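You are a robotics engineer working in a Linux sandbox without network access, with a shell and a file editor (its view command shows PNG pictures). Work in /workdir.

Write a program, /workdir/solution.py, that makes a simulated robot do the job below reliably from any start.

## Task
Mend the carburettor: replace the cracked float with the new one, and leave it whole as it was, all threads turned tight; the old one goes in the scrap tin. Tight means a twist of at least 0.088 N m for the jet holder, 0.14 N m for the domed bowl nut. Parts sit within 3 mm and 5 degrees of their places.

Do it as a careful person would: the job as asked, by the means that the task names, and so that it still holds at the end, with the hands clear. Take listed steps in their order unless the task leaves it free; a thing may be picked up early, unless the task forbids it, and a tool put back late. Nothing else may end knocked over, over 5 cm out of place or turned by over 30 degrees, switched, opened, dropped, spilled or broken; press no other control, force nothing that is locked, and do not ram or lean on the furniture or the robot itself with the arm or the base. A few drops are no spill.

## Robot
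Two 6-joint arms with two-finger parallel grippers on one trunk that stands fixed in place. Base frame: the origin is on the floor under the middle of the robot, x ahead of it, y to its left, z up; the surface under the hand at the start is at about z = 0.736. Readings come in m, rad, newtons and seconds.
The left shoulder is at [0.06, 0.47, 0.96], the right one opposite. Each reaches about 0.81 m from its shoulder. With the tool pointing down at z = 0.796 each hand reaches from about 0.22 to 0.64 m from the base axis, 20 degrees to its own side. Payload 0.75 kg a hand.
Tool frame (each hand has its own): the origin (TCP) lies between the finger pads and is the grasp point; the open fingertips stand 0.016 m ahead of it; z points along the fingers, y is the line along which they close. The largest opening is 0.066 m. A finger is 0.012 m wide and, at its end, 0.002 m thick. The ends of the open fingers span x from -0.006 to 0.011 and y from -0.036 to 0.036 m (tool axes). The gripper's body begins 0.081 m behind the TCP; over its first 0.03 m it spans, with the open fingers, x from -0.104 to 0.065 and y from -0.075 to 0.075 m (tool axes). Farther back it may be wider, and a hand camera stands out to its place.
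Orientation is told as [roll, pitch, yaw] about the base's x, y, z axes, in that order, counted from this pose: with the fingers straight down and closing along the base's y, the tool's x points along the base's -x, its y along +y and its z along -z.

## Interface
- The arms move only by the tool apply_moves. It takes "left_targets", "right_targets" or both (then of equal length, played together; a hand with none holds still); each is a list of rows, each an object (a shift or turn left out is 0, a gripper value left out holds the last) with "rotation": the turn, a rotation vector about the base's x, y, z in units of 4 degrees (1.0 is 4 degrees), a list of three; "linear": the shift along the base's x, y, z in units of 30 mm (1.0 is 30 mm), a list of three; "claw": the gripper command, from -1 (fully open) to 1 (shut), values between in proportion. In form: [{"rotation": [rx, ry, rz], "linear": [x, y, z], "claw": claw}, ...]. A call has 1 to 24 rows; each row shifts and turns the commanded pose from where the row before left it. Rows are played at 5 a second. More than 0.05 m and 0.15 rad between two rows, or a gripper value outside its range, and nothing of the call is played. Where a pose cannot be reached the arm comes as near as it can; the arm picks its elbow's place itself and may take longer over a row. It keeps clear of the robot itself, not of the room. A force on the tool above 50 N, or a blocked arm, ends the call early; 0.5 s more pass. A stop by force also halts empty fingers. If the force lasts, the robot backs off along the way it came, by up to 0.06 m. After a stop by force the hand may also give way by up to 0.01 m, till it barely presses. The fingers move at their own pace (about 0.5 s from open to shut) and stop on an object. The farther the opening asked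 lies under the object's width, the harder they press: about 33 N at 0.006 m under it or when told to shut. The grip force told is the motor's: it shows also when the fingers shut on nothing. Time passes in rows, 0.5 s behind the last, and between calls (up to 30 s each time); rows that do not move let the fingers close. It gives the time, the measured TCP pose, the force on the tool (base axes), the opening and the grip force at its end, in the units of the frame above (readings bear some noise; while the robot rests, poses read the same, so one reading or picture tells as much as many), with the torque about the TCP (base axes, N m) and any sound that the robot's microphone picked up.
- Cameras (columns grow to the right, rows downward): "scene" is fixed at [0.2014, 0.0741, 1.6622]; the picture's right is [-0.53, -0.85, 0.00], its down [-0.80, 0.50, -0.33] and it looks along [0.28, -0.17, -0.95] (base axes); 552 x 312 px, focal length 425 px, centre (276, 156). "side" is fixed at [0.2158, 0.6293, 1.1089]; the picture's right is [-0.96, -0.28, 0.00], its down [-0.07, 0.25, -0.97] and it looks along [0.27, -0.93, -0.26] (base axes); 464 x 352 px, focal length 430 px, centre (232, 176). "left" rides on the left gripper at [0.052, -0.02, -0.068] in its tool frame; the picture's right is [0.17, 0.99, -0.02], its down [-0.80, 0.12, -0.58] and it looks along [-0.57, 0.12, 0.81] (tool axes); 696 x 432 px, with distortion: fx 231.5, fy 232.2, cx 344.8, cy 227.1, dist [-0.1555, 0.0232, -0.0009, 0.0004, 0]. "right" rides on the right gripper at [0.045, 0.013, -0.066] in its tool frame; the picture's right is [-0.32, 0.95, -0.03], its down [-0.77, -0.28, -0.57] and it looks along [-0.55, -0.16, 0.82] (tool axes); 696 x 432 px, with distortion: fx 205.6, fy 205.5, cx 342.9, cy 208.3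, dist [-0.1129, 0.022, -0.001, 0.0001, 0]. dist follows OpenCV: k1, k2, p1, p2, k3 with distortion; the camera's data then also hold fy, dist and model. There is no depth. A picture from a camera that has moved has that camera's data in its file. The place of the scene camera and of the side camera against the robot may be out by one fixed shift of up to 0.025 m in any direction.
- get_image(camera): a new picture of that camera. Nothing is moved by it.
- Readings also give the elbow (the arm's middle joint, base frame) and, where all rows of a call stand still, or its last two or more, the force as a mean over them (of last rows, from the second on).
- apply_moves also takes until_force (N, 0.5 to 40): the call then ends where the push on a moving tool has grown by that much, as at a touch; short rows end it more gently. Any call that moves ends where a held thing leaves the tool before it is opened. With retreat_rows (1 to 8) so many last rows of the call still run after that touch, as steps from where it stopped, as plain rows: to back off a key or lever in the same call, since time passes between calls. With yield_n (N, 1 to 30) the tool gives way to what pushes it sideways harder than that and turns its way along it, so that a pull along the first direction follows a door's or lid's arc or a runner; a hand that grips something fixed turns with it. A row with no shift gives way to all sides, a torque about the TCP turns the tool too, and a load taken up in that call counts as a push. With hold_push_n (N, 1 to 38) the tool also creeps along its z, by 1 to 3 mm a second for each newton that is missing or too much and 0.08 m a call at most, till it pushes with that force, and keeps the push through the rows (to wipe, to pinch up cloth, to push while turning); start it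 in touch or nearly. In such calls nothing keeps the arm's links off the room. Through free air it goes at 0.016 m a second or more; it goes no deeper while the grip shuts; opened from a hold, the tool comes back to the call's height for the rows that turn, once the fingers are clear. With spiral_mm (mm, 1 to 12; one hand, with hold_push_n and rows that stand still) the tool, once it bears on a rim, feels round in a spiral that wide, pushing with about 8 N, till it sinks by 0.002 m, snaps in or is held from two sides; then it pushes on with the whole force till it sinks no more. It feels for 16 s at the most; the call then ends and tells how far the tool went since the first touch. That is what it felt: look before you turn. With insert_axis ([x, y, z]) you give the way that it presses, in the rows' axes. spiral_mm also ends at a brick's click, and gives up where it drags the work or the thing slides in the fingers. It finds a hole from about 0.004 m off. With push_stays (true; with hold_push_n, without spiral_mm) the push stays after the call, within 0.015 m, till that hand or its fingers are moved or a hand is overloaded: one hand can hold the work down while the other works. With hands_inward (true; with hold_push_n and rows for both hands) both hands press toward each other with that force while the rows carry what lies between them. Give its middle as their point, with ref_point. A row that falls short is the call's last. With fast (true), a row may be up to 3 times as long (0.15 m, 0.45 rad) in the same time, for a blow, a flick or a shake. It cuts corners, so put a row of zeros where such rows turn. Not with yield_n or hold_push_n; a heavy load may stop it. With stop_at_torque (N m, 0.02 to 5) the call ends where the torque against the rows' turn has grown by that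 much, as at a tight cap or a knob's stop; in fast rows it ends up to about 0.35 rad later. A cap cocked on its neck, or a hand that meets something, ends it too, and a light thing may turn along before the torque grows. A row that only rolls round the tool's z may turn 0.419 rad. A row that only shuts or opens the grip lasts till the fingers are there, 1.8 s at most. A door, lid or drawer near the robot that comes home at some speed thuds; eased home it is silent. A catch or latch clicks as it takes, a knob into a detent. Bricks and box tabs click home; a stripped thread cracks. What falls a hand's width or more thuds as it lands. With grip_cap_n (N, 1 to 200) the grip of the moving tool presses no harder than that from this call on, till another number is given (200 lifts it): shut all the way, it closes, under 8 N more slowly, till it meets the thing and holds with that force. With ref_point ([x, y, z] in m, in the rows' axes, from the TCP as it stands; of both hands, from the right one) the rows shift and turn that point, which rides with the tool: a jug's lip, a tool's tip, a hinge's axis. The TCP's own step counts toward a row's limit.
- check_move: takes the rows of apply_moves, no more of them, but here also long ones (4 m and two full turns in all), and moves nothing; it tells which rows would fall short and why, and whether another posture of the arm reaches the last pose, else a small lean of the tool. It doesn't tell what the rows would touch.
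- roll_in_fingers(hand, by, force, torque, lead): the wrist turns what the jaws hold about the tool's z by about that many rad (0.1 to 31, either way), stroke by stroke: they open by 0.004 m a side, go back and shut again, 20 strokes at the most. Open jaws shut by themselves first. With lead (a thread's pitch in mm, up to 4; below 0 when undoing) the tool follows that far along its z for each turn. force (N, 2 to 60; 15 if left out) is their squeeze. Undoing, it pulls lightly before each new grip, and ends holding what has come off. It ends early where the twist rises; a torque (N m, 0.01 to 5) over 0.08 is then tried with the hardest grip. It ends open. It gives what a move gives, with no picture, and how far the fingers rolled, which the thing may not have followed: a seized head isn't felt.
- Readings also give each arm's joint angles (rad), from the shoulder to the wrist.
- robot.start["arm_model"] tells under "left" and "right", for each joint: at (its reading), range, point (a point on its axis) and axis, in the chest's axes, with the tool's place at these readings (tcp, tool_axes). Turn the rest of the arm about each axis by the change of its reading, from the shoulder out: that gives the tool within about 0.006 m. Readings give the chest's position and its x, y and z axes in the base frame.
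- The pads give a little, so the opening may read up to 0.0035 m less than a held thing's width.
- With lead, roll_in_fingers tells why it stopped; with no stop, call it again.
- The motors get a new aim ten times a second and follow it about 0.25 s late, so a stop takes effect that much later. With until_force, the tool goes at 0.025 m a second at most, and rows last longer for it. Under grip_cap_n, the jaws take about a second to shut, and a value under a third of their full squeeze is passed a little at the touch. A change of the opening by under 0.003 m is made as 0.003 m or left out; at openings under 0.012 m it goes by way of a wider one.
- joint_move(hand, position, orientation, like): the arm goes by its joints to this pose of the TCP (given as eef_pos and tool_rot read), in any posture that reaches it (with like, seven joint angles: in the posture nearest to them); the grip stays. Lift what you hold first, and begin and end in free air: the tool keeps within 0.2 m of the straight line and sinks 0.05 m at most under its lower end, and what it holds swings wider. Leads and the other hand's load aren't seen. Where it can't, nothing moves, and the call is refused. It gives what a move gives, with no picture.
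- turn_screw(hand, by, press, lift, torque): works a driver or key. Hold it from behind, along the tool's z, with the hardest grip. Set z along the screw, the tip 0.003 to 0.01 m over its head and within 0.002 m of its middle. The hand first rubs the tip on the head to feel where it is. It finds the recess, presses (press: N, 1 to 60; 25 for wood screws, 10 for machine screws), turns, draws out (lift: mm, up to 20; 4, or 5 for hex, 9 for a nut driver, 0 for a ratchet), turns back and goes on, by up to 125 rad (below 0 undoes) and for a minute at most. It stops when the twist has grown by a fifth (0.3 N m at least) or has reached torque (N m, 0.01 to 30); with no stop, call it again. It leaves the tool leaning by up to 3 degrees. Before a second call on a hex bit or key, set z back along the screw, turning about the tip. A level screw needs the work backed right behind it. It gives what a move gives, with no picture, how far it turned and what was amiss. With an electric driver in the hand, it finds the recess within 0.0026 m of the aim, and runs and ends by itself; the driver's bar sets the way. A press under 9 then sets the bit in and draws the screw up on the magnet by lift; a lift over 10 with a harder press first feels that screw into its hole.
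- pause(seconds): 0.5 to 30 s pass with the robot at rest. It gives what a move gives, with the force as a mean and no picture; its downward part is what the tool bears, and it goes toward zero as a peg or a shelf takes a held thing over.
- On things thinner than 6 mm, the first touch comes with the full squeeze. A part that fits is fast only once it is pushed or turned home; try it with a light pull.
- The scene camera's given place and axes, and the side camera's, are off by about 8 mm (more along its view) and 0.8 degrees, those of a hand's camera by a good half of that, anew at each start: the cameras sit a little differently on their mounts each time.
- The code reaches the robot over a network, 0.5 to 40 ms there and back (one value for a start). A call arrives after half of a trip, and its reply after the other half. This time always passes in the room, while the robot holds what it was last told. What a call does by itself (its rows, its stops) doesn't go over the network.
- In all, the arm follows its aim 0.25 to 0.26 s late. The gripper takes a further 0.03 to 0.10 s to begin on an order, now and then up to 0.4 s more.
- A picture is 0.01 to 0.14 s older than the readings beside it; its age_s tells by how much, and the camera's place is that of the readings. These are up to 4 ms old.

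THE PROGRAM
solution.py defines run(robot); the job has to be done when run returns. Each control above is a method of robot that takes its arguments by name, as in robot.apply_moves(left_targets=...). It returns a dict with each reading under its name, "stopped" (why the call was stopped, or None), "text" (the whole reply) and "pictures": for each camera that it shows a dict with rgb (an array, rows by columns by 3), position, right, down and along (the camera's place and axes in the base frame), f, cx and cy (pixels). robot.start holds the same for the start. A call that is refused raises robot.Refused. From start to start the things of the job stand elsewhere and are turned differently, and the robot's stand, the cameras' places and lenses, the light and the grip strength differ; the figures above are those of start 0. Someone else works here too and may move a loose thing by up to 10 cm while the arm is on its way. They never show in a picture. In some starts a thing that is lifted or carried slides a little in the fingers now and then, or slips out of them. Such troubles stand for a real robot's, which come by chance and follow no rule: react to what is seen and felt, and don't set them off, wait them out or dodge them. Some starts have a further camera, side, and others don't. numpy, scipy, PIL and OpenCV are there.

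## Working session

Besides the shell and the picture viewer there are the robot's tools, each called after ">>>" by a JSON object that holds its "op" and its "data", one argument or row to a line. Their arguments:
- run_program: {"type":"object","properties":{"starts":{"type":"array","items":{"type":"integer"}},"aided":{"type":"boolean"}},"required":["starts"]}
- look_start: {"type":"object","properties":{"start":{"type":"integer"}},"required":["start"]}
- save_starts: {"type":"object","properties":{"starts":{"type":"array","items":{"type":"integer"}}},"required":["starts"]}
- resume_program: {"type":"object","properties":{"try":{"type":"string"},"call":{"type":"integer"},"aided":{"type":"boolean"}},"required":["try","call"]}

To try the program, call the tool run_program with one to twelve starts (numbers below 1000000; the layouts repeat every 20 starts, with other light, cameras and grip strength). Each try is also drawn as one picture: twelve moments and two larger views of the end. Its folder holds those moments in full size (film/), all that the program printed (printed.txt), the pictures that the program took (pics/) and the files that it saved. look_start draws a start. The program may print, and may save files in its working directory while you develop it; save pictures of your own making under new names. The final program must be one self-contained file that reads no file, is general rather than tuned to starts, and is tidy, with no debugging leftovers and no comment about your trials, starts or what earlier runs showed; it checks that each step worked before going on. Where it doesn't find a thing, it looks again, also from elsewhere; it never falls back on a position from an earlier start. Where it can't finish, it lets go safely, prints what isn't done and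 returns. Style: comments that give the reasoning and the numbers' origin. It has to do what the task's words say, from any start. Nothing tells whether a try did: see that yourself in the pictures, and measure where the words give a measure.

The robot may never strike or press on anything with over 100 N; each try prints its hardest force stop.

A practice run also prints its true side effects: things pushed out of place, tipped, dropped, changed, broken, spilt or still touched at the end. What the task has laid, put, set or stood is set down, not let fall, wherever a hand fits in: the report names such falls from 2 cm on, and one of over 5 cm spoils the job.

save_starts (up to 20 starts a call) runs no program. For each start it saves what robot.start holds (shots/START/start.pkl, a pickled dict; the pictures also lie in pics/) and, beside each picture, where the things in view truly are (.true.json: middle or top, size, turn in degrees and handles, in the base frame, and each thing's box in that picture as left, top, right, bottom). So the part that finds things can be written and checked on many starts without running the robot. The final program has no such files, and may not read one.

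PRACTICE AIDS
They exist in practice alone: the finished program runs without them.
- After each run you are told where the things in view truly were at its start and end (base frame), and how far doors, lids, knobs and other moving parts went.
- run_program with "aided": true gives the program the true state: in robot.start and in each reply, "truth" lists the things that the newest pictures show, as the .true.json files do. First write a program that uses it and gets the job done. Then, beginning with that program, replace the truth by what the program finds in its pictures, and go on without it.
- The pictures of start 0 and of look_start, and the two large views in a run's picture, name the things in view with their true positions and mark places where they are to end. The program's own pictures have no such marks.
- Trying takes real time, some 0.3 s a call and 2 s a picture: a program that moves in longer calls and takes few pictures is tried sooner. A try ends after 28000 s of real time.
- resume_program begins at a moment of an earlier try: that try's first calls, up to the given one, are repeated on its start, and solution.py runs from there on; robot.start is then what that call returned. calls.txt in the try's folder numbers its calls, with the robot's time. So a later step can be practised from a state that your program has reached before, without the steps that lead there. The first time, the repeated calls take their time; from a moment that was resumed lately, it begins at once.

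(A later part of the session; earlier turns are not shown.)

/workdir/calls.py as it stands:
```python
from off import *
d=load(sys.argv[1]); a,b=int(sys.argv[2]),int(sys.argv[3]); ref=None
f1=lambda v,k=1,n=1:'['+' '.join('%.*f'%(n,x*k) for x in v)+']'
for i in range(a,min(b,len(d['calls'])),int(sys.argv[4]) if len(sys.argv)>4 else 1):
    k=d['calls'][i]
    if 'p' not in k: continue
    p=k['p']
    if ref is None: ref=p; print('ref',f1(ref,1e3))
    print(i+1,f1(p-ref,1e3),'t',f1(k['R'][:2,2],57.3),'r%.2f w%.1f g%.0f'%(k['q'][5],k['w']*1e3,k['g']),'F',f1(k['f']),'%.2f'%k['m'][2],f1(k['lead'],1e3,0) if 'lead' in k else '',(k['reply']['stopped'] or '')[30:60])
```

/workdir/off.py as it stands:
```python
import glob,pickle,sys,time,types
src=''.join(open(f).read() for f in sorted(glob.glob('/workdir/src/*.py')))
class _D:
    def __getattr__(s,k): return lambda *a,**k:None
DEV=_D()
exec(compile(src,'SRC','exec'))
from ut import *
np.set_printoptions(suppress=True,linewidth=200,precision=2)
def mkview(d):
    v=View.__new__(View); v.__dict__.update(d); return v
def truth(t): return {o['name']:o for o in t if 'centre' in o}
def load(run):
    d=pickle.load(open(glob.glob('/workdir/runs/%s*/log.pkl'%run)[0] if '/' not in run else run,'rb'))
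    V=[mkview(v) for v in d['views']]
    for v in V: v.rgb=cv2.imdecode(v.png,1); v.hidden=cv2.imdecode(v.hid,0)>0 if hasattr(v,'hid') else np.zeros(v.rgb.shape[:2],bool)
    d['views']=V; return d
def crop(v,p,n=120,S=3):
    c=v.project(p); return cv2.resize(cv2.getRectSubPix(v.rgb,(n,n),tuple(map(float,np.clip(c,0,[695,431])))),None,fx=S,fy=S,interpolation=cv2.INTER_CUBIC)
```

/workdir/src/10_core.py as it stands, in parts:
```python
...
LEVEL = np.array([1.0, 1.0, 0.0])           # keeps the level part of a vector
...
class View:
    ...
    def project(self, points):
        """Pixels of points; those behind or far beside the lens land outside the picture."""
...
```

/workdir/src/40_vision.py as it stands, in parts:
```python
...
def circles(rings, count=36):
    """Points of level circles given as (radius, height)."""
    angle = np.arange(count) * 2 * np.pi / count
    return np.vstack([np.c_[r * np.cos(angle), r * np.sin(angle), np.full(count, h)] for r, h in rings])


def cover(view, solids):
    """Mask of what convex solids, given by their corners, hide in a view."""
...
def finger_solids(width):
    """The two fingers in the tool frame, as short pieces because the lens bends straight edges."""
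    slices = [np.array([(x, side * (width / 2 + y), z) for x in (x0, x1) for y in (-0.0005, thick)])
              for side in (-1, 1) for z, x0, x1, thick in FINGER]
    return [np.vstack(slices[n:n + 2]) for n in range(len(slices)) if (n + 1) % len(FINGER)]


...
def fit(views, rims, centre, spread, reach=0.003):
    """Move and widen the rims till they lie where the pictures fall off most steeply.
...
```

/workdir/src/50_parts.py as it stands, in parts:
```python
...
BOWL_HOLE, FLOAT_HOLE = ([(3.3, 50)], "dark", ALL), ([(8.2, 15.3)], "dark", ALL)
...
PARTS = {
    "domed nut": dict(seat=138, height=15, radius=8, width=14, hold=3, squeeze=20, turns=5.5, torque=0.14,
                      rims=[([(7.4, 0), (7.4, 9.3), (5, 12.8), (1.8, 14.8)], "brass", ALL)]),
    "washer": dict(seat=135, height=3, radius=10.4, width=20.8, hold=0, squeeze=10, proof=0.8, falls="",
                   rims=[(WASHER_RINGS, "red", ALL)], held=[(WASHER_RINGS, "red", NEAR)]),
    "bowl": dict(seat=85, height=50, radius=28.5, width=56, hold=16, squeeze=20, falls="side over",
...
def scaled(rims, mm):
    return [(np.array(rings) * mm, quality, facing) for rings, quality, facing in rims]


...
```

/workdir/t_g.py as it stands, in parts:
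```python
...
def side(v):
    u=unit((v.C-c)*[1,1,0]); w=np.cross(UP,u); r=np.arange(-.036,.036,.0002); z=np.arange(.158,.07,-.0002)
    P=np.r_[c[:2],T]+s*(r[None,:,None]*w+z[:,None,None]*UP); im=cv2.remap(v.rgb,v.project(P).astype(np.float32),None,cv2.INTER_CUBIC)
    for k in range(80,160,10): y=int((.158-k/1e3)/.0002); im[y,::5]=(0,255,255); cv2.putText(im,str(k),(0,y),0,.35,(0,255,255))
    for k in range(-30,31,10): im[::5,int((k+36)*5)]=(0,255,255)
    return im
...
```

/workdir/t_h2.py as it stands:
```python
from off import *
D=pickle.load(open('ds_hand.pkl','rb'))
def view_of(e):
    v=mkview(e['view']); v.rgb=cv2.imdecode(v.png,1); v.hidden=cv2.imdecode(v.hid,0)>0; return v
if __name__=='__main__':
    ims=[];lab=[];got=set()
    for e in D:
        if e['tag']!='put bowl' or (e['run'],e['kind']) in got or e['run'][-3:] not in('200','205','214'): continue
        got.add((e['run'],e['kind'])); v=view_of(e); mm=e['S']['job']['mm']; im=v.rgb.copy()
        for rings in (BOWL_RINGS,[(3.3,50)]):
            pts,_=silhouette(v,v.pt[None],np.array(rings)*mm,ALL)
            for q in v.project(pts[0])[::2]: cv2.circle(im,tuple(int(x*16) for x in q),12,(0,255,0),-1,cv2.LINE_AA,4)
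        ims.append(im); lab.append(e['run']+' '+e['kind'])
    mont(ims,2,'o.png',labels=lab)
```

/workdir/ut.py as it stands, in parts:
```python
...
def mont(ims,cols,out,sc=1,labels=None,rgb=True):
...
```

View /workdir/o.png

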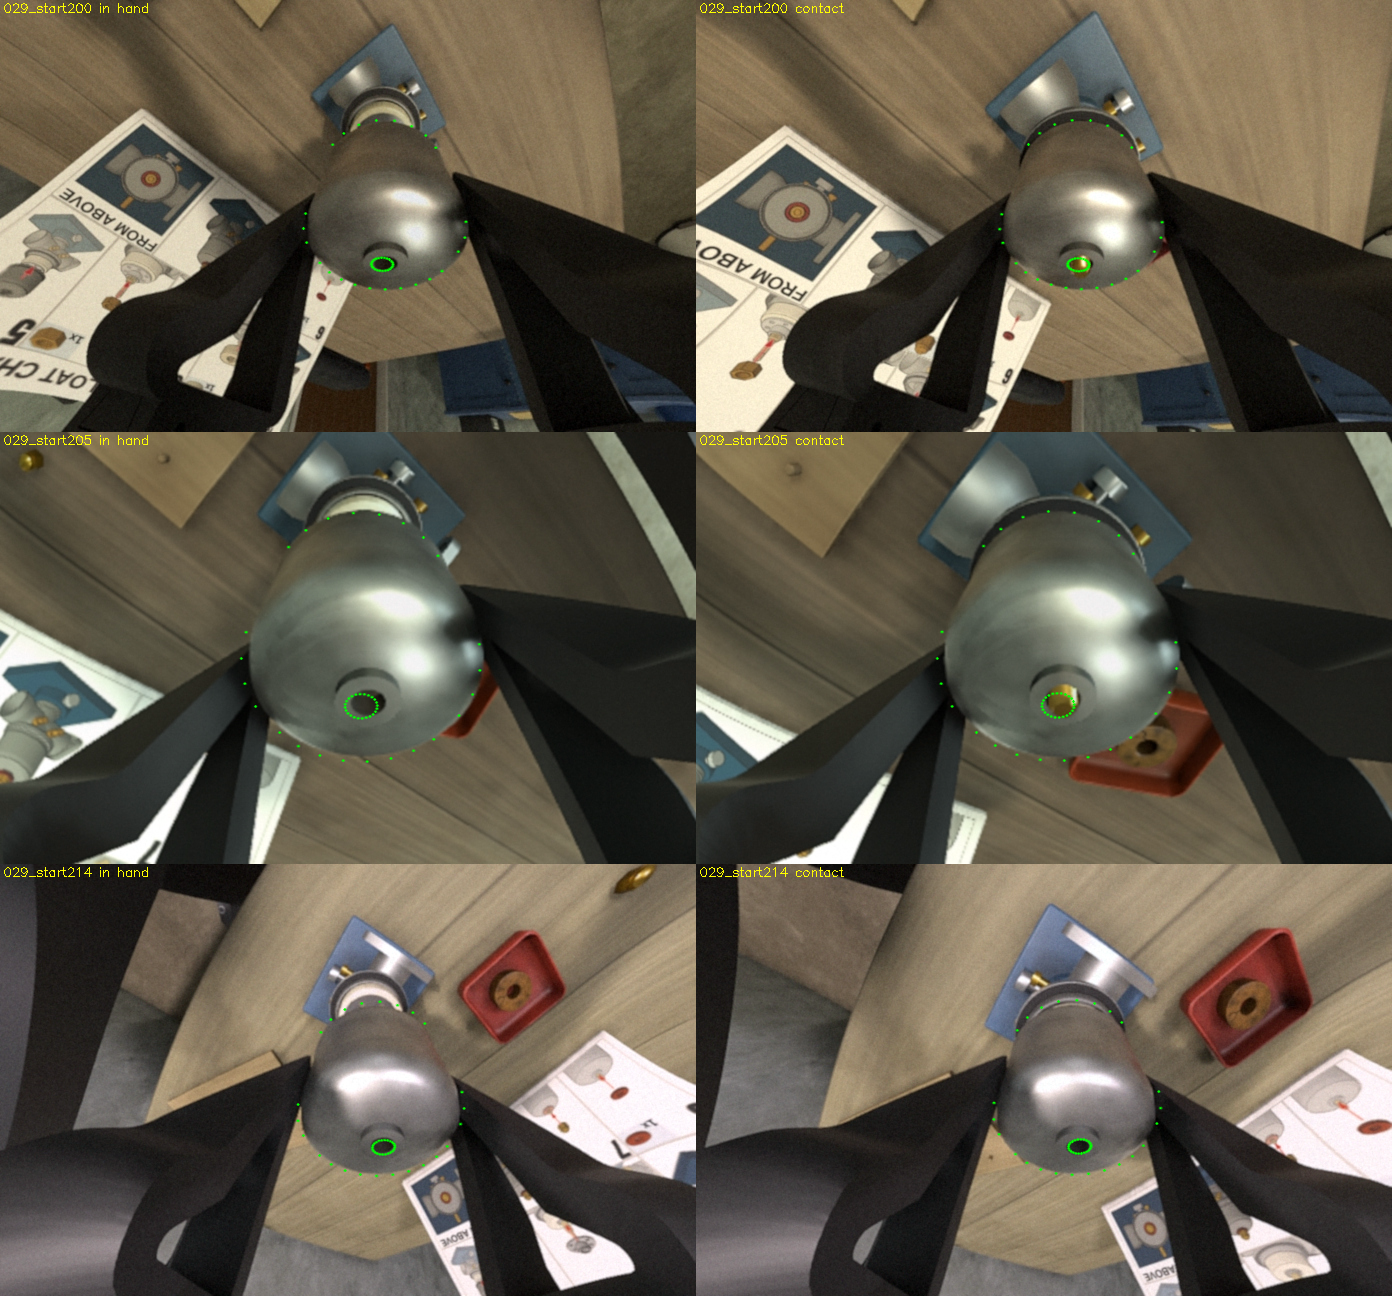

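```bash
cd /workdir && cat > t_h3.py <<'E'
from t_h2 import *
import re
name='bowl'; E=[]
SK=[([(28.5,0)],sys.argv[1],(0.75,1))]
for e in D:
    if e['tag']!='put '+name or not e['truth']: continue
    v=view_of(e); mm=e['S']['job']['mm']; foot=e['S']['job']['foot']
    T={o['name']:o for o in e['truth'] if 'centre' in o}
    b=[o for n,o in T.items() if n.endswith('body')][0]; p=[o for n,o in T.items() if 'float bowl' in n][0]
    rel=((np.array(p['centre'])-b['centre'])*1e3*LEVEL@v.Rt)[:2]
    fing=cover(v,[v.p+c@v.Rt.T for c in finger_solids(v.width)])
    v.hidden=fing
    hole=fit([v],scaled([BOWL_HOLE],mm),v.pt,[0.002,0.002,1e-5,0.0002],0.002)[0]
    sk,s1=fit([v],scaled(SK,mm),v.pt,[0.002,0.002,1e-5,1e-5],0.003)
    both,s3=fit([v],scaled(SK+[BOWL_HOLE],mm),hole,[0.002,0.002,0.003,1e-5],0.003)
    v.hidden=fing|cover(v,[sk+circles([(28.5*mm+0.0005,h) for h in (0,0.05)])])
    g,s2=fit([v],scaled([([(29.7,85)],'dark',(0.5,1))],mm),np.r_[v.pt[:2],foot[2]],[0.003,0.003,1e-5,1e-5],0.003)
    f=lambda x:(x*1e3*LEVEL@v.Rt)[:2]
    print(e['run'][-3:],e['kind'][:4],'h%3.0f'%((v.pt-foot)[2]*1e3-85*mm*1e3),'true',rel,'t',p.get('tilt'),'skirt-gasket',f(sk-g),'%.1f %.1f'%(s1,s2),'skirt-pt',f(sk-v.pt),'hole-pt',f(hole-v.pt),'both',(both-v.pt)@v.Rt*1e3)
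E
python3 t_h3.py any
```

```text
100 cont h -0 true [-0.77  0.64] t 0 skirt-gasket [2.79 0.74] 1.0 0.0 skirt-pt [2.79 0.74] hole-pt [0.7  0.67] both [ 2.99  1.02 -2.  ]
104 cont h -1 true [-0.64 -0.77] t 0 skirt-gasket [1.9  1.17] 0.9 0.0 skirt-pt [1.9  1.17] hole-pt [-0.86  0.55] both [ 2.04  1.77 -2.62]
106 cont h 20 true [-1.39 -0.27] t 0 skirt-gasket [0.06 1.92] 0.7 1.0 skirt-pt [0.26 2.48] hole-pt [1.12 1.7 ] both [ 2.44  2.28 -1.29]
106 cont h  2 true [-1.39 -0.27] t 0 skirt-gasket [1.3  1.82] 0.8 0.0 skirt-pt [1.3  1.82] hole-pt [1.15 1.7 ] both [1.34 1.77 0.02]
107 cont h 18 true [-2.23 -0.17] t 1 skirt-gasket [ 0.26 -2.18] 0.6 1.0 skirt-pt [ 0.79 -2.14] hole-pt [-1.47  0.39] both [ 0.92  0.01 -1.99]
107 cont h  0 true [0. 0.] t 0 skirt-gasket [-0.63  1.54] 1.0 0.5 skirt-pt [-0.05  0.22] hole-pt [-1.28  0.35] both [ 0.11  0.12 -1.05]
109 cont h 20 true [-0.8  0.6] t 0 skirt-gasket [1.21 0.09] 0.7 1.0 skirt-pt [1.27 0.28] hole-pt [1.55 1.02] both [1.25 0.97 0.33]
109 cont h  2 true [0. 0.] t 0 skirt-gasket [1.1  0.96] 0.6 0.0 skirt-pt [1.1  0.96] hole-pt [1.5  1.09] both [0.99 1.   0.65]
110 cont h  1 true [-0.84  0.54] t 0 skirt-gasket [1.81 0.89] 1.0 0.0 skirt-pt [1.81 0.89] hole-pt [-0.13  0.82] both [ 2.26  1.37 -2.82]
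112 cont h  8 true [-2.18  0.51] t 3 skirt-gasket [-0.83  0.01] 1.0 0.9 skirt-pt [0.99 0.83] hole-pt [ 1.1 -0.9] both [ 2.42 -0.51 -1.31]
112 cont h  0 true [-0.77  0.64] t 0 skirt-gasket [2.18 1.42] 0.9 0.0 skirt-pt [2.18 1.42] hole-pt [1.   1.39] both [ 2.3   1.78 -1.  ]
119 cont h 20 true [-3.6  0.1] t 0 skirt-gasket [-1.36 -0.07] 0.7 1.0 skirt-pt [0.79 0.08] hole-pt [1.1  1.25] both [ 1.26  1.29 -0.17]
119 cont h  2 true [0.58 0.82] t 0 skirt-gasket [-0.38  1.42] 0.8 0.6 skirt-pt [0.11 0.82] hole-pt [0.73 1.23] both [-0.05  0.94  0.96]
102 in h h 73 true [-1.58 -2.55] t 1 skirt-gasket [-0.54 -0.8 ] 1.0 1.0 skirt-pt [-2.25  0.37] hole-pt [-1.2   0.75] both [-2.25  0.38  1.23]
102 cont h  1 true [-1.38 -0.32] t 0 skirt-gasket [1.29 0.37] 0.8 0.0 skirt-pt [1.29 0.37] hole-pt [0.76 0.71] both [ 1.26  0.9  -0.37]
112 in h h 79 true [-1.19 -2.93] t 0 skirt-gasket [-0.33 -1.78] 0.8 1.0 skirt-pt [0.59 0.4 ] hole-pt [-0.62  0.47] both [ 1.02  1.05 -1.66]
112 cont h -1 true [0. 0.] t 0 skirt-gasket [1.85 1.12] 0.6 0.0 skirt-pt [1.85 1.12] hole-pt [-1.08 -0.01] both [ 2.71  1.33 -3.55]
113 in h h 80 true [-2.03  2.2 ] t 0 skirt-gasket [-1.52  2.44] 0.7 1.0 skirt-pt [0.2  0.36] hole-pt [1.59 0.58] both [ 3.42  1.14 -1.94]
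113 cont h  7 true [-1.41  0.05] t 1 skirt-gasket [-1.51  0.75] 1.0 1.0 skirt-pt [-1.19  0.63] hole-pt [0.03 0.96] both [-1.31  0.72  1.18]
113 cont h  0 true [-1.41  0.05] t 0 skirt-gasket [0.82 0.68] 0.9 0.0 skirt-pt [0.82 0.68] hole-pt [-0.33  0.63] both [ 0.87  0.96 -1.02]
200 in h h 75 true [-0.77  0.64] t 0 skirt-gasket [0.14 0.43] 0.8 1.0 skirt-pt [-0.73  0.43] hole-pt [0.17 1.12] both [ 1.82  1.3  -1.23]
200 cont h  8 true [-1.41 -0.13] t 0 skirt-gasket [-0.64  0.48] 1.0 0.9 skirt-pt [-0.64  1.07] hole-pt [0.63 1.13] both [ 3.62  1.51 -2.24]
200 cont h  1 true [0. 0.] t 0 skirt-gasket [-0.79 -0.12] 0.8 0.6 skirt-pt [0.44 1.17] hole-pt [-0.05  1.12] both [ 0.57  1.19 -0.38]
201 in h h 78 true [1.33 1.5 ] t 0 skirt-gasket [2.43 2.96] 0.6 1.0 skirt-pt [-0.15  2.13] hole-pt [0.16 1.39] both [ 0.41  1.51 -0.22]
201 cont h  9 true [-1.41 -0.08] t 1 skirt-gasket [ 2.07 -1.61] 0.5 1.0 skirt-pt [ 1.73 -0.79] hole-pt [0.36 1.74] both [ 2.86  2.57 -1.76]
201 cont h  2 true [-0.74  0.67] t 0 skirt-gasket [1.03 1.12] 1.0 0.0 skirt-pt [1.03 1.12] hole-pt [0.53 1.11] both [ 1.04  1.29 -0.22]
203 in h h 74 true [0.86 0.51] t 1 skirt-gasket [ 0.56 -0.16] 0.8 1.0 skirt-pt [-0.39  0.39] hole-pt [-0.44  0.59] both [-0.17  0.53 -0.29]
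203 cont h -0 true [0. 0.] t 0 skirt-gasket [ 1.87 -0.35] 0.9 0.0 skirt-pt [ 1.87 -0.35] hole-pt [ 0.52 -0.04] both [ 2.23 -0.38 -1.57]
205 in h h 76 true [-1.11 -1.66] t 2 skirt-gasket [ 0.32 -0.73] 0.9 1.0 skirt-pt [0.47 0.74] hole-pt [0.51 1.57] both [0.44 1.56 0.03]
205 cont h  9 true [-1.39 -0.27] t 0 skirt-gasket [2.77 1.53] 0.8 0.0 skirt-pt [2.77 1.53] hole-pt [ 0.15 -0.45] both [ 3.51  1.07 -4.91]
205 cont h  3 true [0. 0.] t 0 skirt-gasket [1.57 1.21] 0.9 0.0 skirt-pt [1.57 1.21] hole-pt [1.3  1.33] both [ 1.55  1.39 -0.11]
205 cont h  3 true [1.39 0.27] t 0 skirt-gasket [1.07 1.47] 1.0 0.0 skirt-pt [1.08 1.46] hole-pt [0.77 1.32] both [ 1.21  1.4  -0.46]
205 cont h  3 true [-0.83  0.56] t 0 skirt-gasket [2.  0.7] 1.0 0.0 skirt-pt [2.  0.7] hole-pt [1.17 1.25] both [ 2.19  1.47 -1.13]
205 cont h  3 true [-0.27  1.39] t 0 skirt-gasket [1.12 1.43] 0.5 0.1 skirt-pt [1.11 1.44] hole-pt [0.99 1.18] both [ 1.69  1.38 -0.75]
205 cont h  3 true [-0.56 -0.83] t 0 skirt-gasket [1.53 1.9 ] 1.0 0.0 skirt-pt [1.53 1.9 ] hole-pt [0.99 1.37] both [ 1.71  1.5  -0.76]
208 in h h 77 true [-3.02 -0.93] t 0 skirt-gasket [-0.86 -1.75] 0.6 1.0 skirt-pt [ 0.15 -0.04] hole-pt [-0.3   0.17] both [ 0.55 -0.12 -1.08]
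208 cont h  7 true [-0.82 -0.58] t 1 skirt-gasket [2.12 0.11] 0.9 0.0 skirt-pt [2.12 0.11] hole-pt [ 0.12 -0.36] both [ 2.29 -0.95 -2.68]
208 cont h  9 true [-2.21 -0.34] t 4 skirt-gasket [-1.72 -0.65] 0.8 1.0 skirt-pt [-0.08 -0.22] hole-pt [-0.77  1.3 ] both [ 0.55  0.92 -1.48]
208 cont h  1 true [0. 0.] t 0 skirt-gasket [ 0.8  -0.06] 0.7 0.0 skirt-pt [ 0.8  -0.06] hole-pt [ 0.5  -0.13] both [ 0.8  -0.21 -0.21]
211 in h h 76 true [ 0.21 -1.4 ] t 1 skirt-gasket [ 0.58 -0.8 ] 1.0 1.0 skirt-pt [-0.65  0.79] hole-pt [-0.75  1.29] both [-0.53  1.32 -0.36]
211 cont h  1 true [-1.4  -0.21] t 0 skirt-gasket [2.72 1.46] 0.8 0.0 skirt-pt [2.72 1.46] hole-pt [0.61 1.14] both [ 3.12  1.74 -2.59]
214 in h h 78 true [-0.62  0.78] t 0 skirt-gasket [1.71 0.73] 0.6 1.0 skirt-pt [0.58 0.62] hole-pt [ 0.8 -0.5] both [ 2.39 -0.94 -1.34]
214 cont h 19 true [-4.22  0.46] t 1 skirt-gasket [-0.72  0.41] 0.5 1.0 skirt-pt [0.48 0.67] hole-pt [-0.32 -0.49] both [-1.17 -0.25  0.73]
214 cont h 20 true [-2.81  0.32] t 1 skirt-gasket [-0.29  0.44] 0.5 1.0 skirt-pt [-0.51  0.98] hole-pt [-0.5  -0.38] both [-1.01 -0.25  0.45]
214 cont h 20 true [-2.03  0.93] t 1 skirt-gasket [-0.05 -0.19] 0.5 1.0 skirt-pt [-0.67 -0.11] hole-pt [-0.43 -0.41] both [-0.77 -0.32  0.29]
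214 cont h  8 true [-1.41  0.16] t 1 skirt-gasket [ 1.56 -0.93] 1.0 0.0 skirt-pt [ 1.56 -0.93] hole-pt [ 0.65 -0.3 ] both [ 2.64 -0.76 -4.5 ]
214 cont h  9 true [-2.97 -1.1 ] t 3 skirt-gasket [-0.47 -2.86] 0.6 0.9 skirt-pt [ 0.07 -1.5 ] hole-pt [-0.6   0.77] both [-0.54  0.8  -0.02]
214 cont h  8 true [-1.56 -1.25] t 4 skirt-gasket [3.15 0.18] 1.0 0.0 skirt-pt [3.15 0.18] hole-pt [1.7  0.25] both [ 3.45 -0.28 -1.61]
214 cont h  7 true [-1.41  0.16] t 2 skirt-gasket [ 1.94 -0.93] 1.0 0.0 skirt-pt [ 1.94 -0.93] hole-pt [0.75 0.  ] both [ 2.85 -0.59 -3.62]
214 cont h  8 true [-1.41  0.15] t 4 skirt-gasket [ 2.91 -1.49] 1.0 0.0 skirt-pt [ 2.91 -1.49] hole-pt [-0.32  0.2 ] both [ 0.77  1.83 -1.31]
214 in h h 75 true [ 0.63 -0.78] t 1 skirt-gasket [ 1.95 -1.65] 0.5 1.0 skirt-pt [-0.76 -1.19] hole-pt [-0.62 -0.21] both [-0.98 -0.12  0.29]
214 cont h  7 true [-1.41  0.16] t 0 skirt-gasket [ 2.34 -0.75] 1.0 0.0 skirt-pt [ 2.34 -0.75] hole-pt [ 0.73 -0.28] both [ 2.69 -0.99 -1.65]
214 cont h  7 true [-2.03  0.94] t 2 skirt-gasket [ 3.21 -1.01] 1.0 0.0 skirt-pt [ 3.21 -1.01] hole-pt [-1.77 -0.71] both [-0.77 -1.   -0.9 ]
214 cont h  6 true [ 1.41 -0.15] t 0 skirt-gasket [0.26 1.15] 1.0 0.5 skirt-pt [ 0.54 -0.25] hole-pt [ 0.68 -0.23] both [ 0.48 -0.41  0.2 ]
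214 cont h  6 true [-0.78 -0.62] t 0 skirt-gasket [ 2.24 -0.02] 1.0 0.0 skirt-pt [ 2.24 -0.02] hole-pt [ 0.69 -0.34] both [ 2.48 -0.72 -1.45]
214 cont h  7 true [-2.19 -0.46] t 1 skirt-gasket [ 2.78 -0.1 ] 1.0 0.0 skirt-pt [ 2.78 -0.1 ] hole-pt [ 1.17 -0.33] both [ 2.98 -0.69 -1.45]
214 cont h  6 true [-0.16 -1.41] t 0 skirt-gasket [0.04 2.48] 1.0 0.3 skirt-pt [1.38 0.48] hole-pt [ 0.56 -0.15] both [ 1.5  -0.34 -0.79]
214 cont h  6 true [0.16 1.41] t 0 skirt-gasket [ 1.34 -1.55] 1.0 0.0 skirt-pt [ 1.34 -1.55] hole-pt [ 0.63 -0.22] both [ 1.97 -0.69 -1.12]
214 cont h  8 true [-2.81  0.32] t 2 skirt-gasket [-1.35  0.34] 1.0 1.0 skirt-pt [-0.76  0.48] hole-pt [ 1.5  -0.29] both [ 4.7  -0.42 -5.13]
214 in h h 76 true [-2.19 -0.47] t 0 skirt-gasket [ 1.28 -1.1 ] 0.4 1.0 skirt-pt [ 0.49 -0.72] hole-pt [ 0.21 -0.41] both [ 0.21 -0.41 -0.  ]
214 cont h 20 true [-5.   -0.15] t 0 skirt-gasket [-1.91 -0.03] 0.5 1.0 skirt-pt [0.08 0.28] hole-pt [ 0.48 -0.36] both [-0.64 -0.06  0.98]
214 cont h 20 true [-2.19 -0.46] t 0 skirt-gasket [-0.2   0.21] 0.6 1.0 skirt-pt [-0.48  0.52] hole-pt [ 0.35 -0.37] both [-0.66 -0.09  0.89]
214 cont h  7 true [-0.78 -0.62] t 0 skirt-gasket [ 1.34 -0.11] 1.0 0.0 skirt-pt [ 1.34 -0.11] hole-pt [ 0.14 -0.42] both [ 1.47 -0.67 -1.14]
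214 cont h  8 true [-1.57 -1.24] t 1 skirt-gasket [2.37 0.05] 1.0 0.0 skirt-pt [2.37 0.05] hole-pt [ 0.66 -0.37] both [ 2.68 -0.81 -1.67]
214 cont h  1 true [0.16 1.41] t 0 skirt-gasket [-0.57 -0.04] 1.0 0.3 skirt-pt [-0.63 -0.64] hole-pt [ 0.46 -0.48] both [-0.86 -0.12  1.23]
216 in h h 77 true [-2.79 -0.47] t 1 skirt-gasket [-1.51 -0.02] 0.8 1.0 skirt-pt [-0.66  0.68] hole-pt [0.42 1.23] both [-0.97  0.92  1.11]
216 cont h  7 true [-2.21  0.35] t 1 skirt-gasket [-1.14  0.54] 1.0 0.9 skirt-pt [-0.69  0.86] hole-pt [0.18 1.36] both [ 4.19  1.93 -3.35]
216 cont h  1 true [-1.39 -0.23] t 0 skirt-gasket [1.32 0.87] 0.9 0.0 skirt-pt [1.32 0.87] hole-pt [-0.2   0.82] both [ 1.72  1.16 -1.53]
217 in h h 74 true [0. 0.] t 0 skirt-gasket [0.32 1.09] 0.9 1.0 skirt-pt [0.17 0.64] hole-pt [0.47 0.4 ] both [ 2.69  0.33 -2.65]
217 cont h  0 true [0. 0.] t 0 skirt-gasket [1.13 0.33] 0.9 0.0 skirt-pt [1.13 0.33] hole-pt [0.13 0.37] both [ 1.26  0.31 -1.1 ]
218 in h h 75 true [0. 0.] t 0 skirt-gasket [ 0.83 -1.55] 0.7 1.0 skirt-pt [-0.33 -0.61] hole-pt [ 0.83 -0.32] both [ 0.29 -0.17  0.59]
218 cont h 19 true [-0.85 -0.52] t 0 skirt-gasket [ 2.56 -1.03] 0.6 0.0 skirt-pt [ 2.56 -1.03] hole-pt [-0.14 -0.45] both [ 1.86 -1.04 -2.28]
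218 cont h  2 true [0. 0.] t 0 skirt-gasket [-1.53  2.41] 0.9 0.5 skirt-pt [-0.04 -0.05] hole-pt [-0.18 -0.36] both [-0.11 -0.33  0.11]
```

```bash
cd /workdir && cat > t_h4.py <<'E'
from t_h2 import *
import re
name=sys.argv[1]; key={'bowl':'float bowl','domed nut':'bowl nut'}.get(name,name); ims=[];lab=[]; rows=[]
for e in D:
    if e['tag']!='put '+name or not e['truth'] or e['run'][:3]=='024': continue
    v=view_of(e); mm=e['S']['job']['mm']
    T={o['name']:o for o in e['truth'] if 'centre' in o}
    b=[o for n,o in T.items() if n.endswith('body')][0]; p=[o for n,o in T.items() if key in n][0]
    f=lambda x:(x*1e3*LEVEL@v.Rt)[:2]
    rel=f(np.array(p['centre'])-b['centre'])
    if e['kind']=='in hand' or not PARTS[name].get('held'):
        s=''
        if name=='bowl':
            hole=fit([v],scaled([BOWL_HOLE],mm),v.pt,[0.002,0.002,1e-5,0.0002],0.002)[0]
            for q in('dark','grey','any'):
                sk,s1=fit([v],scaled([([(28,0)],q,(0.85,1))],mm),hole,[0.002,0.002,1e-5,1e-5],0.004); s+=' %s %s %.1f'%(q,f(sk-hole),s1)
            c=hole+0.028*v.Rt[:,0]; im=crop(v,c,100,2.4)
            for q in v.project(hole+circles([(28*mm,0)],48)): cv2.circle(im,tuple(int(x*16) for x in (q-v.project(c))*2.4+119.5),12,(0,255,0),-1,cv2.LINE_AA,4)
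            ims.append(im); lab.append(e['run'][-3:])
        rows.append([e['run'][-3:]+v.side[0],s,[],[]])
    if e['kind']=='contact':
        bel=np.array(list(map(float,re.findall(r'\[(.*?)\]',e['line'])[1].split())))
        if (p.get('tilt') or 0)<2: rows[-1][2].append(rel-f(bel/1e3))
        rows[-1][3].append(bel[2])
for r in rows: print(r[0],'bias',np.mean(r[2][:3],0),'z',r[3][-1:],r[1])
B=np.array([np.mean(r[2][:3],0) for r in rows if r[2]]); print('mean',B.mean(0),B.std(0))
if ims: mont(ims,6,'o.png',labels=lab)
E
python3 t_h4.py bowl; for n in baffle "new float" washer "jet holder" "domed nut"; do python3 t_h4.py "$n" 2>/dev/null| tail -1; done
```

```text
102r bias [-0.07 -0.31] z [np.float64(1.2)]  dark [-0.68 -0.17] 0.9 grey [-1.42 -0.27] 0.3 any [-0.54 -0.14] 0.9
112r bias [0.56 0.04] z [np.float64(-1.0)]  dark [1.33 0.71] 0.7 grey [-0.07  0.06] 0.1 any [1.8  0.04] 0.9
113r bias [-1.64  0.38] z [np.float64(0.4)]  dark [1.23 0.66] 0.4 grey [0.41 0.16] 0.2 any [1.78 0.04] 0.6
200r bias [-1.12  0.22] z [np.float64(1.2)]  dark [-0.68 -0.21] 0.8 grey [1.63 0.21] 0.6 any [-0.11 -1.39] 0.9
201r bias [-0.6   0.53] z [np.float64(2.2)]  dark [-0.79 -0.26] 0.6 grey [-0.67 -0.61] 0.2 any [ 0.14 -0.19] 0.4
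203l bias [ 0.53 -0.5 ] z [np.float64(-0.1)]  dark [ 0.55 -0.27] 0.9 grey [ 0.13 -0.05] 0.0 any [ 0.55 -0.28] 0.9
205r bias [-0.72  0.  ] z [np.float64(3.0)]  dark [ 0.25 -0.5 ] 1.0 grey [2.12 0.15] 0.0 any [ 0.21 -0.28] 0.8
208l bias [-0.84 -0.29] z [np.float64(0.9)]  dark [0.45 1.01] 0.5 grey [ 0.63 -0.19] 0.3 any [ 1.05 -0.4 ] 0.7
211r bias [-0.38  0.16] z [np.float64(0.8)]  dark [ 0.45 -0.1 ] 0.9 grey [3.1  0.37] 0.5 any [ 0.52 -0.26] 1.0
214l bias [-2.92  0.44] z [np.float64(8.4)]  dark [ 1.47 -0.89] 0.5 grey [ 0.4  -0.14] 0.1 any [ 1.94 -1.3 ] 0.7
214l bias [-0.92 -0.18] z [np.float64(7.6)]  dark [-0.18  1.31] 0.5 grey [ 3.21 -0.95] 0.4 any [ 1.24 -0.8 ] 0.7
214l bias [-2.4  -0.42] z [np.float64(1.0)]  dark [ 1.51 -0.21] 0.4 grey [ 0.78 -0.17] 0.1 any [ 1.29 -0.45] 0.8
216r bias [-1.59  0.27] z [np.float64(1.2)]  dark [-0.67 -0.29] 0.8 grey [1.22 0.14] 0.2 any [-0.54 -0.44] 0.9
217l bias [-0.56  0.08] z [np.float64(0.0)]  dark [ 0.08 -0.01] 0.8 grey [1.32 0.29] 0.5 any [0.13 0.02] 1.0
218l bias [-0.41 -0.66] z [np.float64(2.0)]  dark [-1.52  0.2 ] 0.6 grey [ 2.41 -0.15] 0.5 any [-0.41 -0.43] 0.5
mean [-0.87 -0.02] [0.93 0.35]
mean [ 0.57 -0.11] [0.53 0.51]
mean [-0.14 -0.32] [0.62 0.51]
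mean [-0.18  0.03] [0.59 0.33]
mean [-0.52  0.1 ] [0.87 0.15]
```

View /workdir/o.png

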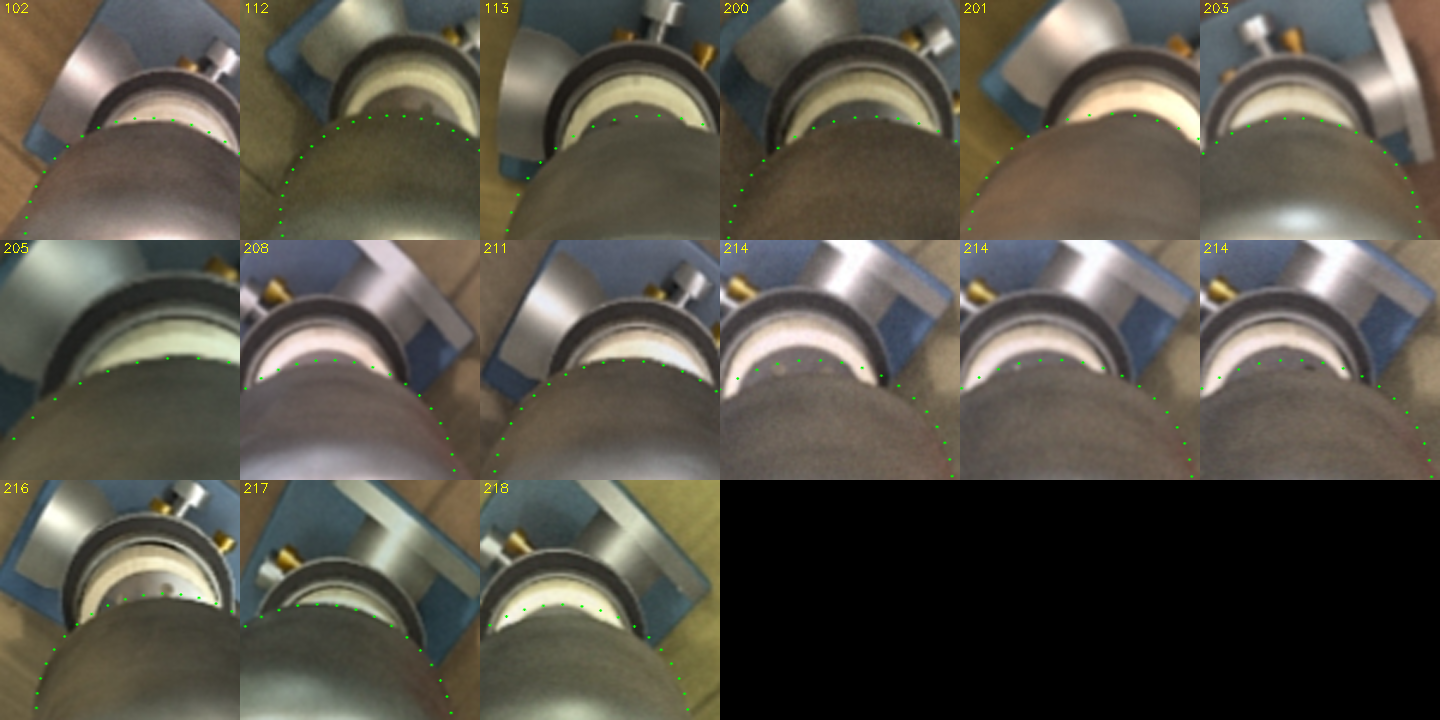

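```bash
cd /workdir && sed -i 's/^d=load(sys.argv\[1\]);/d=pickle.load(open(glob.glob("runs\/%s*\/log.pkl"%sys.argv[1])[0],"rb"));/' calls.py && sed -i "s/f1(k\['lead'\],1e3,0) if 'lead' in k else ''/f1(k['lag'][:3],1e3,0)/" calls.py && python3 calls.py 029_start218 2435 2465; python3 calls.py 029_start218 3860 3917 2; python3 -c "
import pickle
d=pickle.load(open('runs/029_start218/log.pkl','rb'))['data']
for c in 'cp1','cp8','cp11': print([a[0]['sag'].round(4) for a in d[c]['arms']],d[c]['main'])"
```

```text
ref [340.4 10.5 848.4]
2436 [0.0 0.0 0.0] t [0.4 -0.2] r-2.44 w34.3 g0 F [0.0 1.7 0.9] -0.02 [-2 -19 -7] 
2437 [-0.8 -1.3 0.2] t [0.4 -0.3] r-2.44 w15.2 g19 F [-2.6 5.1 0.1] -0.01 [-0 -21 -4] 
2438 [-0.6 -1.5 0.1] t [0.4 -0.5] r-2.44 w15.2 g19 F [2.8 -4.0 7.9] 0.00 [-0 -17 -2] 
2439 [-0.6 -1.5 0.1] t [0.4 -0.5] r-2.44 w15.2 g19 F [-0.7 1.0 5.7] 0.00 [-0 -20 -6] 
2440 [-1.9 -1.0 0.2] t [0.0 -0.4] r-2.05 w15.2 g20 F [-1.8 0.9 2.7] 0.04 [-1 -20 -5] 
2441 [-2.7 -0.5 -0.1] t [-0.0 -0.1] r-1.65 w15.2 g19 F [-3.4 4.5 1.4] 0.06 [1 -21 -6] 
2442 [-2.7 -0.5 -0.1] t [-0.0 -0.1] r-1.65 w15.2 g20 F [2.0 -1.7 3.7] 0.03 [0 -18 0] 
2443 [-3.4 1.0 -0.2] t [-0.2 0.2] r-1.25 w15.2 g20 F [-1.0 2.7 4.4] 0.04 [-0 -18 -1] 
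2444 [-2.7 1.9 -0.4] t [-0.2 0.4] r-0.85 w15.2 g19 F [0.4 1.4 8.4] 0.06 [-2 -19 -0] 
2445 [-2.7 2.0 -0.3] t [-0.2 0.4] r-0.85 w15.2 g19 F [0.8 -2.2 7.5] -0.01 [0 -18 -0] 
2446 [-3.0 2.2 -0.2] t [-0.3 0.5] r-0.85 w15.2 g20 F [-1.9 1.6 -2.8] 0.05 [0 -21 -2] 
2447 [-3.1 2.4 -0.3] t [-0.3 0.5] r-0.85 w15.2 g20 F [-0.8 0.2 0.1] 0.01 [0 -14 5] 
2448 [-3.3 2.7 -0.3] t [-0.2 0.5] r-0.85 w15.2 g19 F [3.8 -9.7 8.4] -0.02 [1 -7 7] 
2449 [-3.3 2.6 -0.3] t [-0.1 0.3] r-0.85 w15.2 g19 F [4.5 -8.2 8.7] -0.01 [1 -8 -2] 
2450 [-3.6 3.0 -0.2] t [-0.4 0.3] r-0.85 w15.2 g19 F [-0.2 0.1 -0.5] -0.01 [-0 -12 -8] 
2451 [-3.7 3.3 -0.2] t [-0.3 0.4] r-0.85 w15.2 g19 F [0.5 -0.3 2.6] 0.01 [0 -6 0] 
2452 [-3.5 5.1 -0.3] t [-0.3 0.9] r-0.45 w15.2 g20 F [-0.6 0.6 8.3] -0.01 [-0 -6 1] 
2453 [-2.1 6.4 -0.4] t [-0.3 0.9] r-0.05 w15.2 g19 F [0.3 5.6 7.7] 0.02 [-4 -5 -2] 
2454 [-2.1 6.6 -0.4] t [-0.4 1.0] r-0.05 w15.2 g20 F [0.8 -1.1 6.3] 0.01 [0 -20 2] 
2455 [-0.8 7.5 -0.3] t [-0.2 1.1] r0.34 w15.2 g20 F [1.3 -2.7 2.6] 0.02 [-2 -18 0] 
2456 [1.0 7.5 -0.3] t [-0.0 0.9] r0.74 w15.2 g19 F [4.4 -4.8 5.6] 0.06 [-4 -19 1] 
2457 [1.1 7.4 -0.3] t [-0.0 0.9] r0.75 w15.2 g19 F [2.6 -3.5 4.3] 0.00 [0 -19 1] 
2458 [2.7 7.3 -0.5] t [0.3 0.8] r1.14 w15.2 g19 F [2.5 -3.2 1.9] 0.02 [-0 -19 0] 
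2459 [3.0 6.9 -0.4] t [0.5 0.6] r1.54 w15.2 g19 F [7.3 -9.4 6.8] 0.07 [-1 -16 -4] 
2460 [2.9 6.5 -0.5] t [0.5 0.4] r1.94 w15.2 g20 F [6.1 -11.2 5.7] 0.03 [-0 -16 -6] 
2461 [2.2 6.1 -0.6] t [0.3 0.5] r2.33 w15.2 g20 F [3.4 -5.1 3.4] 0.01 [0 -18 -2] 
2462 [0.4 6.4 -0.8] t [0.1 0.6] r2.74 w15.2 g20 F [1.4 -4.7 4.4] 0.04 [2 -16 -7] 
2463 [0.5 6.4 -0.8] t [0.1 0.6] r2.74 w15.2 g20 F [1.1 -3.0 6.9] -0.01 [0 -23 -5] 
2464 [0.4 6.2 -0.8] t [0.1 0.6] r2.74 w15.2 g19 F [-2.9 5.1 0.1] -0.01 [0 -29 -12] 
2465 [0.7 6.4 -0.8] t [0.2 0.6] r2.74 w30.0 g0 F [-1.7 2.7 -2.2] 0.00 [1 -29 -13] 
ref [330.1 29.0 866.5]
3861 [0.0 0.0 0.0] t [0.4 -0.7] r-2.49 w31.6 g0 F [2.4 -3.9 1.5] -0.01 [-2 -18 -7] 
3863 [-2.3 -0.7 0.3] t [0.2 -0.7] r-2.49 w12.1 g18 F [3.4 -4.9 5.6] -0.01 [0 -19 1] 
3865 [-3.5 -0.9 -0.1] t [0.1 -0.8] r-2.22 w12.1 g17 F [-0.7 -1.1 5.6] 0.04 [1 -17 -4] 
3867 [-4.9 -0.2 0.0] t [-0.1 -0.6] r-1.94 w12.1 g18 F [0.7 -1.4 8.6] 0.05 [3 -16 -6] 
3869 [-5.0 -0.1 0.0] t [0.0 -0.8] r-1.94 w12.1 g18 F [2.1 -3.4 4.7] -0.02 [0 -19 -8] 
3871 [-5.9 0.4 -0.2] t [-0.3 -0.6] r-1.67 w12.1 g17 F [-2.3 3.3 -1.2] 0.06 [0 -20 -7] 
3873 [-6.4 0.6 -0.1] t [-0.3 -0.5] r-1.39 w12.1 g18 F [-2.7 5.6 -2.4] 0.08 [1 -20 -7] 
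3875 [-6.5 1.6 -0.2] t [-0.4 -0.2] r-1.11 w12.1 g18 F [-2.4 5.1 -3.3] 0.08 [0 -20 -7] 
3877 [-6.3 1.6 -0.3] t [-0.3 -0.4] r-1.11 w12.1 g18 F [3.2 -5.3 10.8] -0.02 [0 -12 4] 
3879 [-6.2 2.4 -0.0] t [-0.4 -0.2] r-0.97 w12.1 g18 F [-1.5 2.8 1.4] 0.03 [-1 -19 -1] 
3881 [-6.2 3.9 -0.2] t [-0.5 0.2] r-0.70 w12.1 g18 F [-0.9 4.0 0.3] 0.06 [-1 -19 -2] 
3883 [-5.9 4.6 -0.2] t [-0.5 0.2] r-0.56 w12.1 g18 F [-0.2 0.8 7.4] 0.06 [-2 -17 -2] 
3885 [-5.3 5.8 -0.3] t [-0.3 0.5] r-0.29 w12.1 g17 F [2.3 0.6 4.2] 0.05 [-1 -17 -2] 
3887 [-5.3 6.0 -0.3] t [-0.3 0.3] r-0.28 w12.1 g17 F [1.3 -1.3 1.2] -0.01 [-1 -19 -7] 
3889 [-4.9 6.7 -0.3] t [-0.2 0.4] r-0.15 w12.1 g18 F [2.3 -1.2 3.6] 0.07 [-1 -14 -4] 
3891 [-3.4 7.3 -0.4] t [-0.0 0.6] r0.13 w12.1 g18 F [5.1 -2.8 -0.2] 0.02 [-2 -16 -1] 
3893 [-2.8 8.0 -0.4] t [0.1 0.5] r0.26 w12.1 g17 F [1.1 -0.9 3.5] 0.02 [-1 -16 -3] 
3895 [-1.5 8.3 -0.4] t [0.2 0.6] r0.54 w12.1 g18 F [2.1 -1.4 0.6] 0.07 [-3 -18 -1] 
3897 [-1.3 8.6 -0.7] t [0.1 0.6] r0.68 w12.1 g18 F [1.7 -3.0 2.7] 0.05 [-1 -19 0] 
3899 [-0.3 9.0 -0.6] t [0.1 0.6] r0.96 w12.1 g17 F [2.9 -4.1 0.6] 0.03 [-3 -18 0] 
3901 [0.2 9.0 -0.5] t [0.2 0.6] r1.24 w12.1 g18 F [3.0 -3.1 3.1] 0.09 [-3 -19 1] 
3903 [0.5 8.9 -0.6] t [0.3 0.4] r1.37 w12.1 g18 F [3.0 -4.4 3.2] 0.05 [0 -17 -2] 
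3905 [0.4 8.8 -0.6] t [0.2 0.4] r1.65 w12.1 g17 F [1.4 -2.6 0.3] 0.07 [-0 -18 -0] 
3907 [0.1 8.6 -0.8] t [0.2 0.4] r1.93 w12.1 g18 F [1.4 -2.3 1.2] 0.02 [-0 -18 -1] 
3909 [-0.4 8.0 -0.9] t [0.1 0.4] r2.21 w12.1 g18 F [0.3 -3.6 0.5] 0.04 [1 -20 2] 
3911 [-1.2 7.7 -0.7] t [0.1 0.4] r2.49 w12.1 g18 F [2.2 -5.5 0.7] 0.05 [3 -18 -0] 
3913 [-1.6 7.2 -0.9] t [0.2 0.3] r2.63 w12.1 g18 F [-0.1 -2.5 1.7] 0.04 [0 -17 -2] 
3915 [-2.0 6.8 -1.0] t [0.2 0.3] r2.76 w12.1 g18 F [1.0 -3.4 6.8] 0.04 [1 -15 4] 
3917 [-2.5 6.7 -0.9] t [0.1 0.3] r2.76 w26.9 g0 F [0.3 -1.7 -0.2] 0.01 [1 -22 -6] 
[array([ 0.   , -0.02 , -0.006,  0.   ,  0.   ,  0.   ]), array([ 0.0002, -0.0173, -0.0058, -0.0001,  0.0001,  0.0006])] 1
[array([ 0.0005, -0.0204, -0.0065,  0.0012,  0.0021, -0.0011]), array([ 0.0002, -0.0234, -0.0072, -0.0004,  0.0005,  0.    ])] 1
[array([ 0.0005, -0.0204, -0.0065,  0.0012,  0.0021, -0.0011]), array([ 0.0001, -0.0236, -0.0061, -0.0004,  0.0001,  0.    ])] 1
```

```bash
cd /workdir && head -32 runs/029_start217/notes.txt | cut -c1-170; grep -h -m1 " tin " runs/02[459]_*/notes.txt | awk '{print $3}' | sort | head -12 | tr '\n' ' '; cat t_tin.py
```

```text
   0 == survey
  56 right carb 0.468 [310.   138.   876.19] 0.7512 [ 0.72 -0.26 -0.04 -7.35 17.9  -6.51]
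  56 left carb 0.6802 [308.   144.   873.77] 0.7488 [-0.39  0.14  5.3  21.99 28.58 19.44]
  69 main left foot [307.42 143.2  748.77] scale 0.9385 share 0.9901
  69 tin 0.3271 [335.42 283.2  748.77]
  69 RESURVEY the scrap tin was not found
 125 right carb 0.4779 [306.   146.   874.68] 0.7497 [ 3.19 -2.58  1.76 -7.26 17.44 -6.01]
 125 left carb 0.6825 [308.   142.   874.65] 0.7496 [-3.32  0.8   5.13 23.83 28.25 17.82]
 138 main left foot [306.8  142.59 749.65] scale 0.9355 share 0.9901
 138 tin 0.3074 [336.8  282.59 749.65]
 138 RESURVEY the scrap tin was not found
 194 right carb 0.4788 [310.   142.   874.43] 0.7494 [ 2.65 -1.04 -1.38 -6.71 19.77 -6.85]
 194 left carb 0.7196 [308.   142.   873.65] 0.7487 [-1.46  4.09  3.02 23.51 28.7  18.84]
 207 main left foot [307.57 142.87 748.65] scale 0.9353 share 0.9802
 207 tin 0.4269 [337.57 282.87 748.65]
 207 float 1 0.4111 [322.   -17.13 756.14]
 230 touch [-0.3 -0.2 0.1] w0.0 F12 
 276 touch [1.5 -0.9 -0.4] w0.0 F8 
 288 scale 0.9381 camera z -0.01444
 288 CP 0
 301 body [ 0.18  0.04 -0.29] 0.9231 0.7431
 301 route left 0 0
 301 == take domed nut
 332 flats [13.8 14.5 13. ] 0.2554
 338 regrip [-0.7 0.1 -0.8] w12.3 F0 
 342 undone 0.9207 [-0.4 0.3 2.2] w12.0 F9 
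 348 regrip [-0.8 -0.1 -1.4] w12.5 F0 
 351 undone 1.755 [-0.5 0.4 2.9] w12.5 F3 
 364 regrip [-0.2 0.1 0.8] w12.3 F-0 
 367 undone 2.588 [-0.2 -0.1 5.9] w12.3 F3 
 373 regrip [-0.6 0.0 0.3] w12.5 F-0 
 376 undone 3.421 [-0.3 0.1 6.2] w12.5 F6 
0.3271 0.7079 0.7204 0.744 0.7489 0.753 0.7746 0.7766 0.7819 0.8019 0.8034 0.8151 import off; from off import *
ims=[]
for f in sorted(glob.glob('runs/006*/cal.pkl')):
    d=pickle.load(open(f,'rb')); T=truth(pickle.load(open(f.replace('cal','log'),'rb'))['start']['truth'])
    for side in ('right','left'):
        V=[mkview(v) for v in d[side]['views']][:12]; zt=d[side]['zt']
        for v in V: v.hidden=d[side]['fingers']
        s,c=find_carburettor(V,zt); off_=(c-T['red fibre washer']['centre'])*LEVEL
        tin=np.array(T['scrap tin']['centre'])+off_
        g=level_grid(tin[:2]-.12,tin[:2]+.12,.001,zt+.012)
        ims.append(np.dstack([laid(V,[v.rgb[...,k].astype(np.float32) for v in V],g)[0] for k in range(3)]))
        g=level_grid(tin[:2]-.03,tin[:2]+.03,.002,zt+.012)
        f1=lambda v: tint(v,0,1); f2=lambda v: tint(v,0,1)-tint(v,1,2)
        print(f[14:16],side[0],*['| tin %s wood %s'%(np.percentile(laid(V,[F(v) for v in V],g)[0],[10,50,90]),np.percentile(np.hstack([F(v)[~v.hidden][::50] for v in V]),[25,50,75])) for F in (f1,f2)])
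mont(ims,6,'/tmp/a.png',.8)
```

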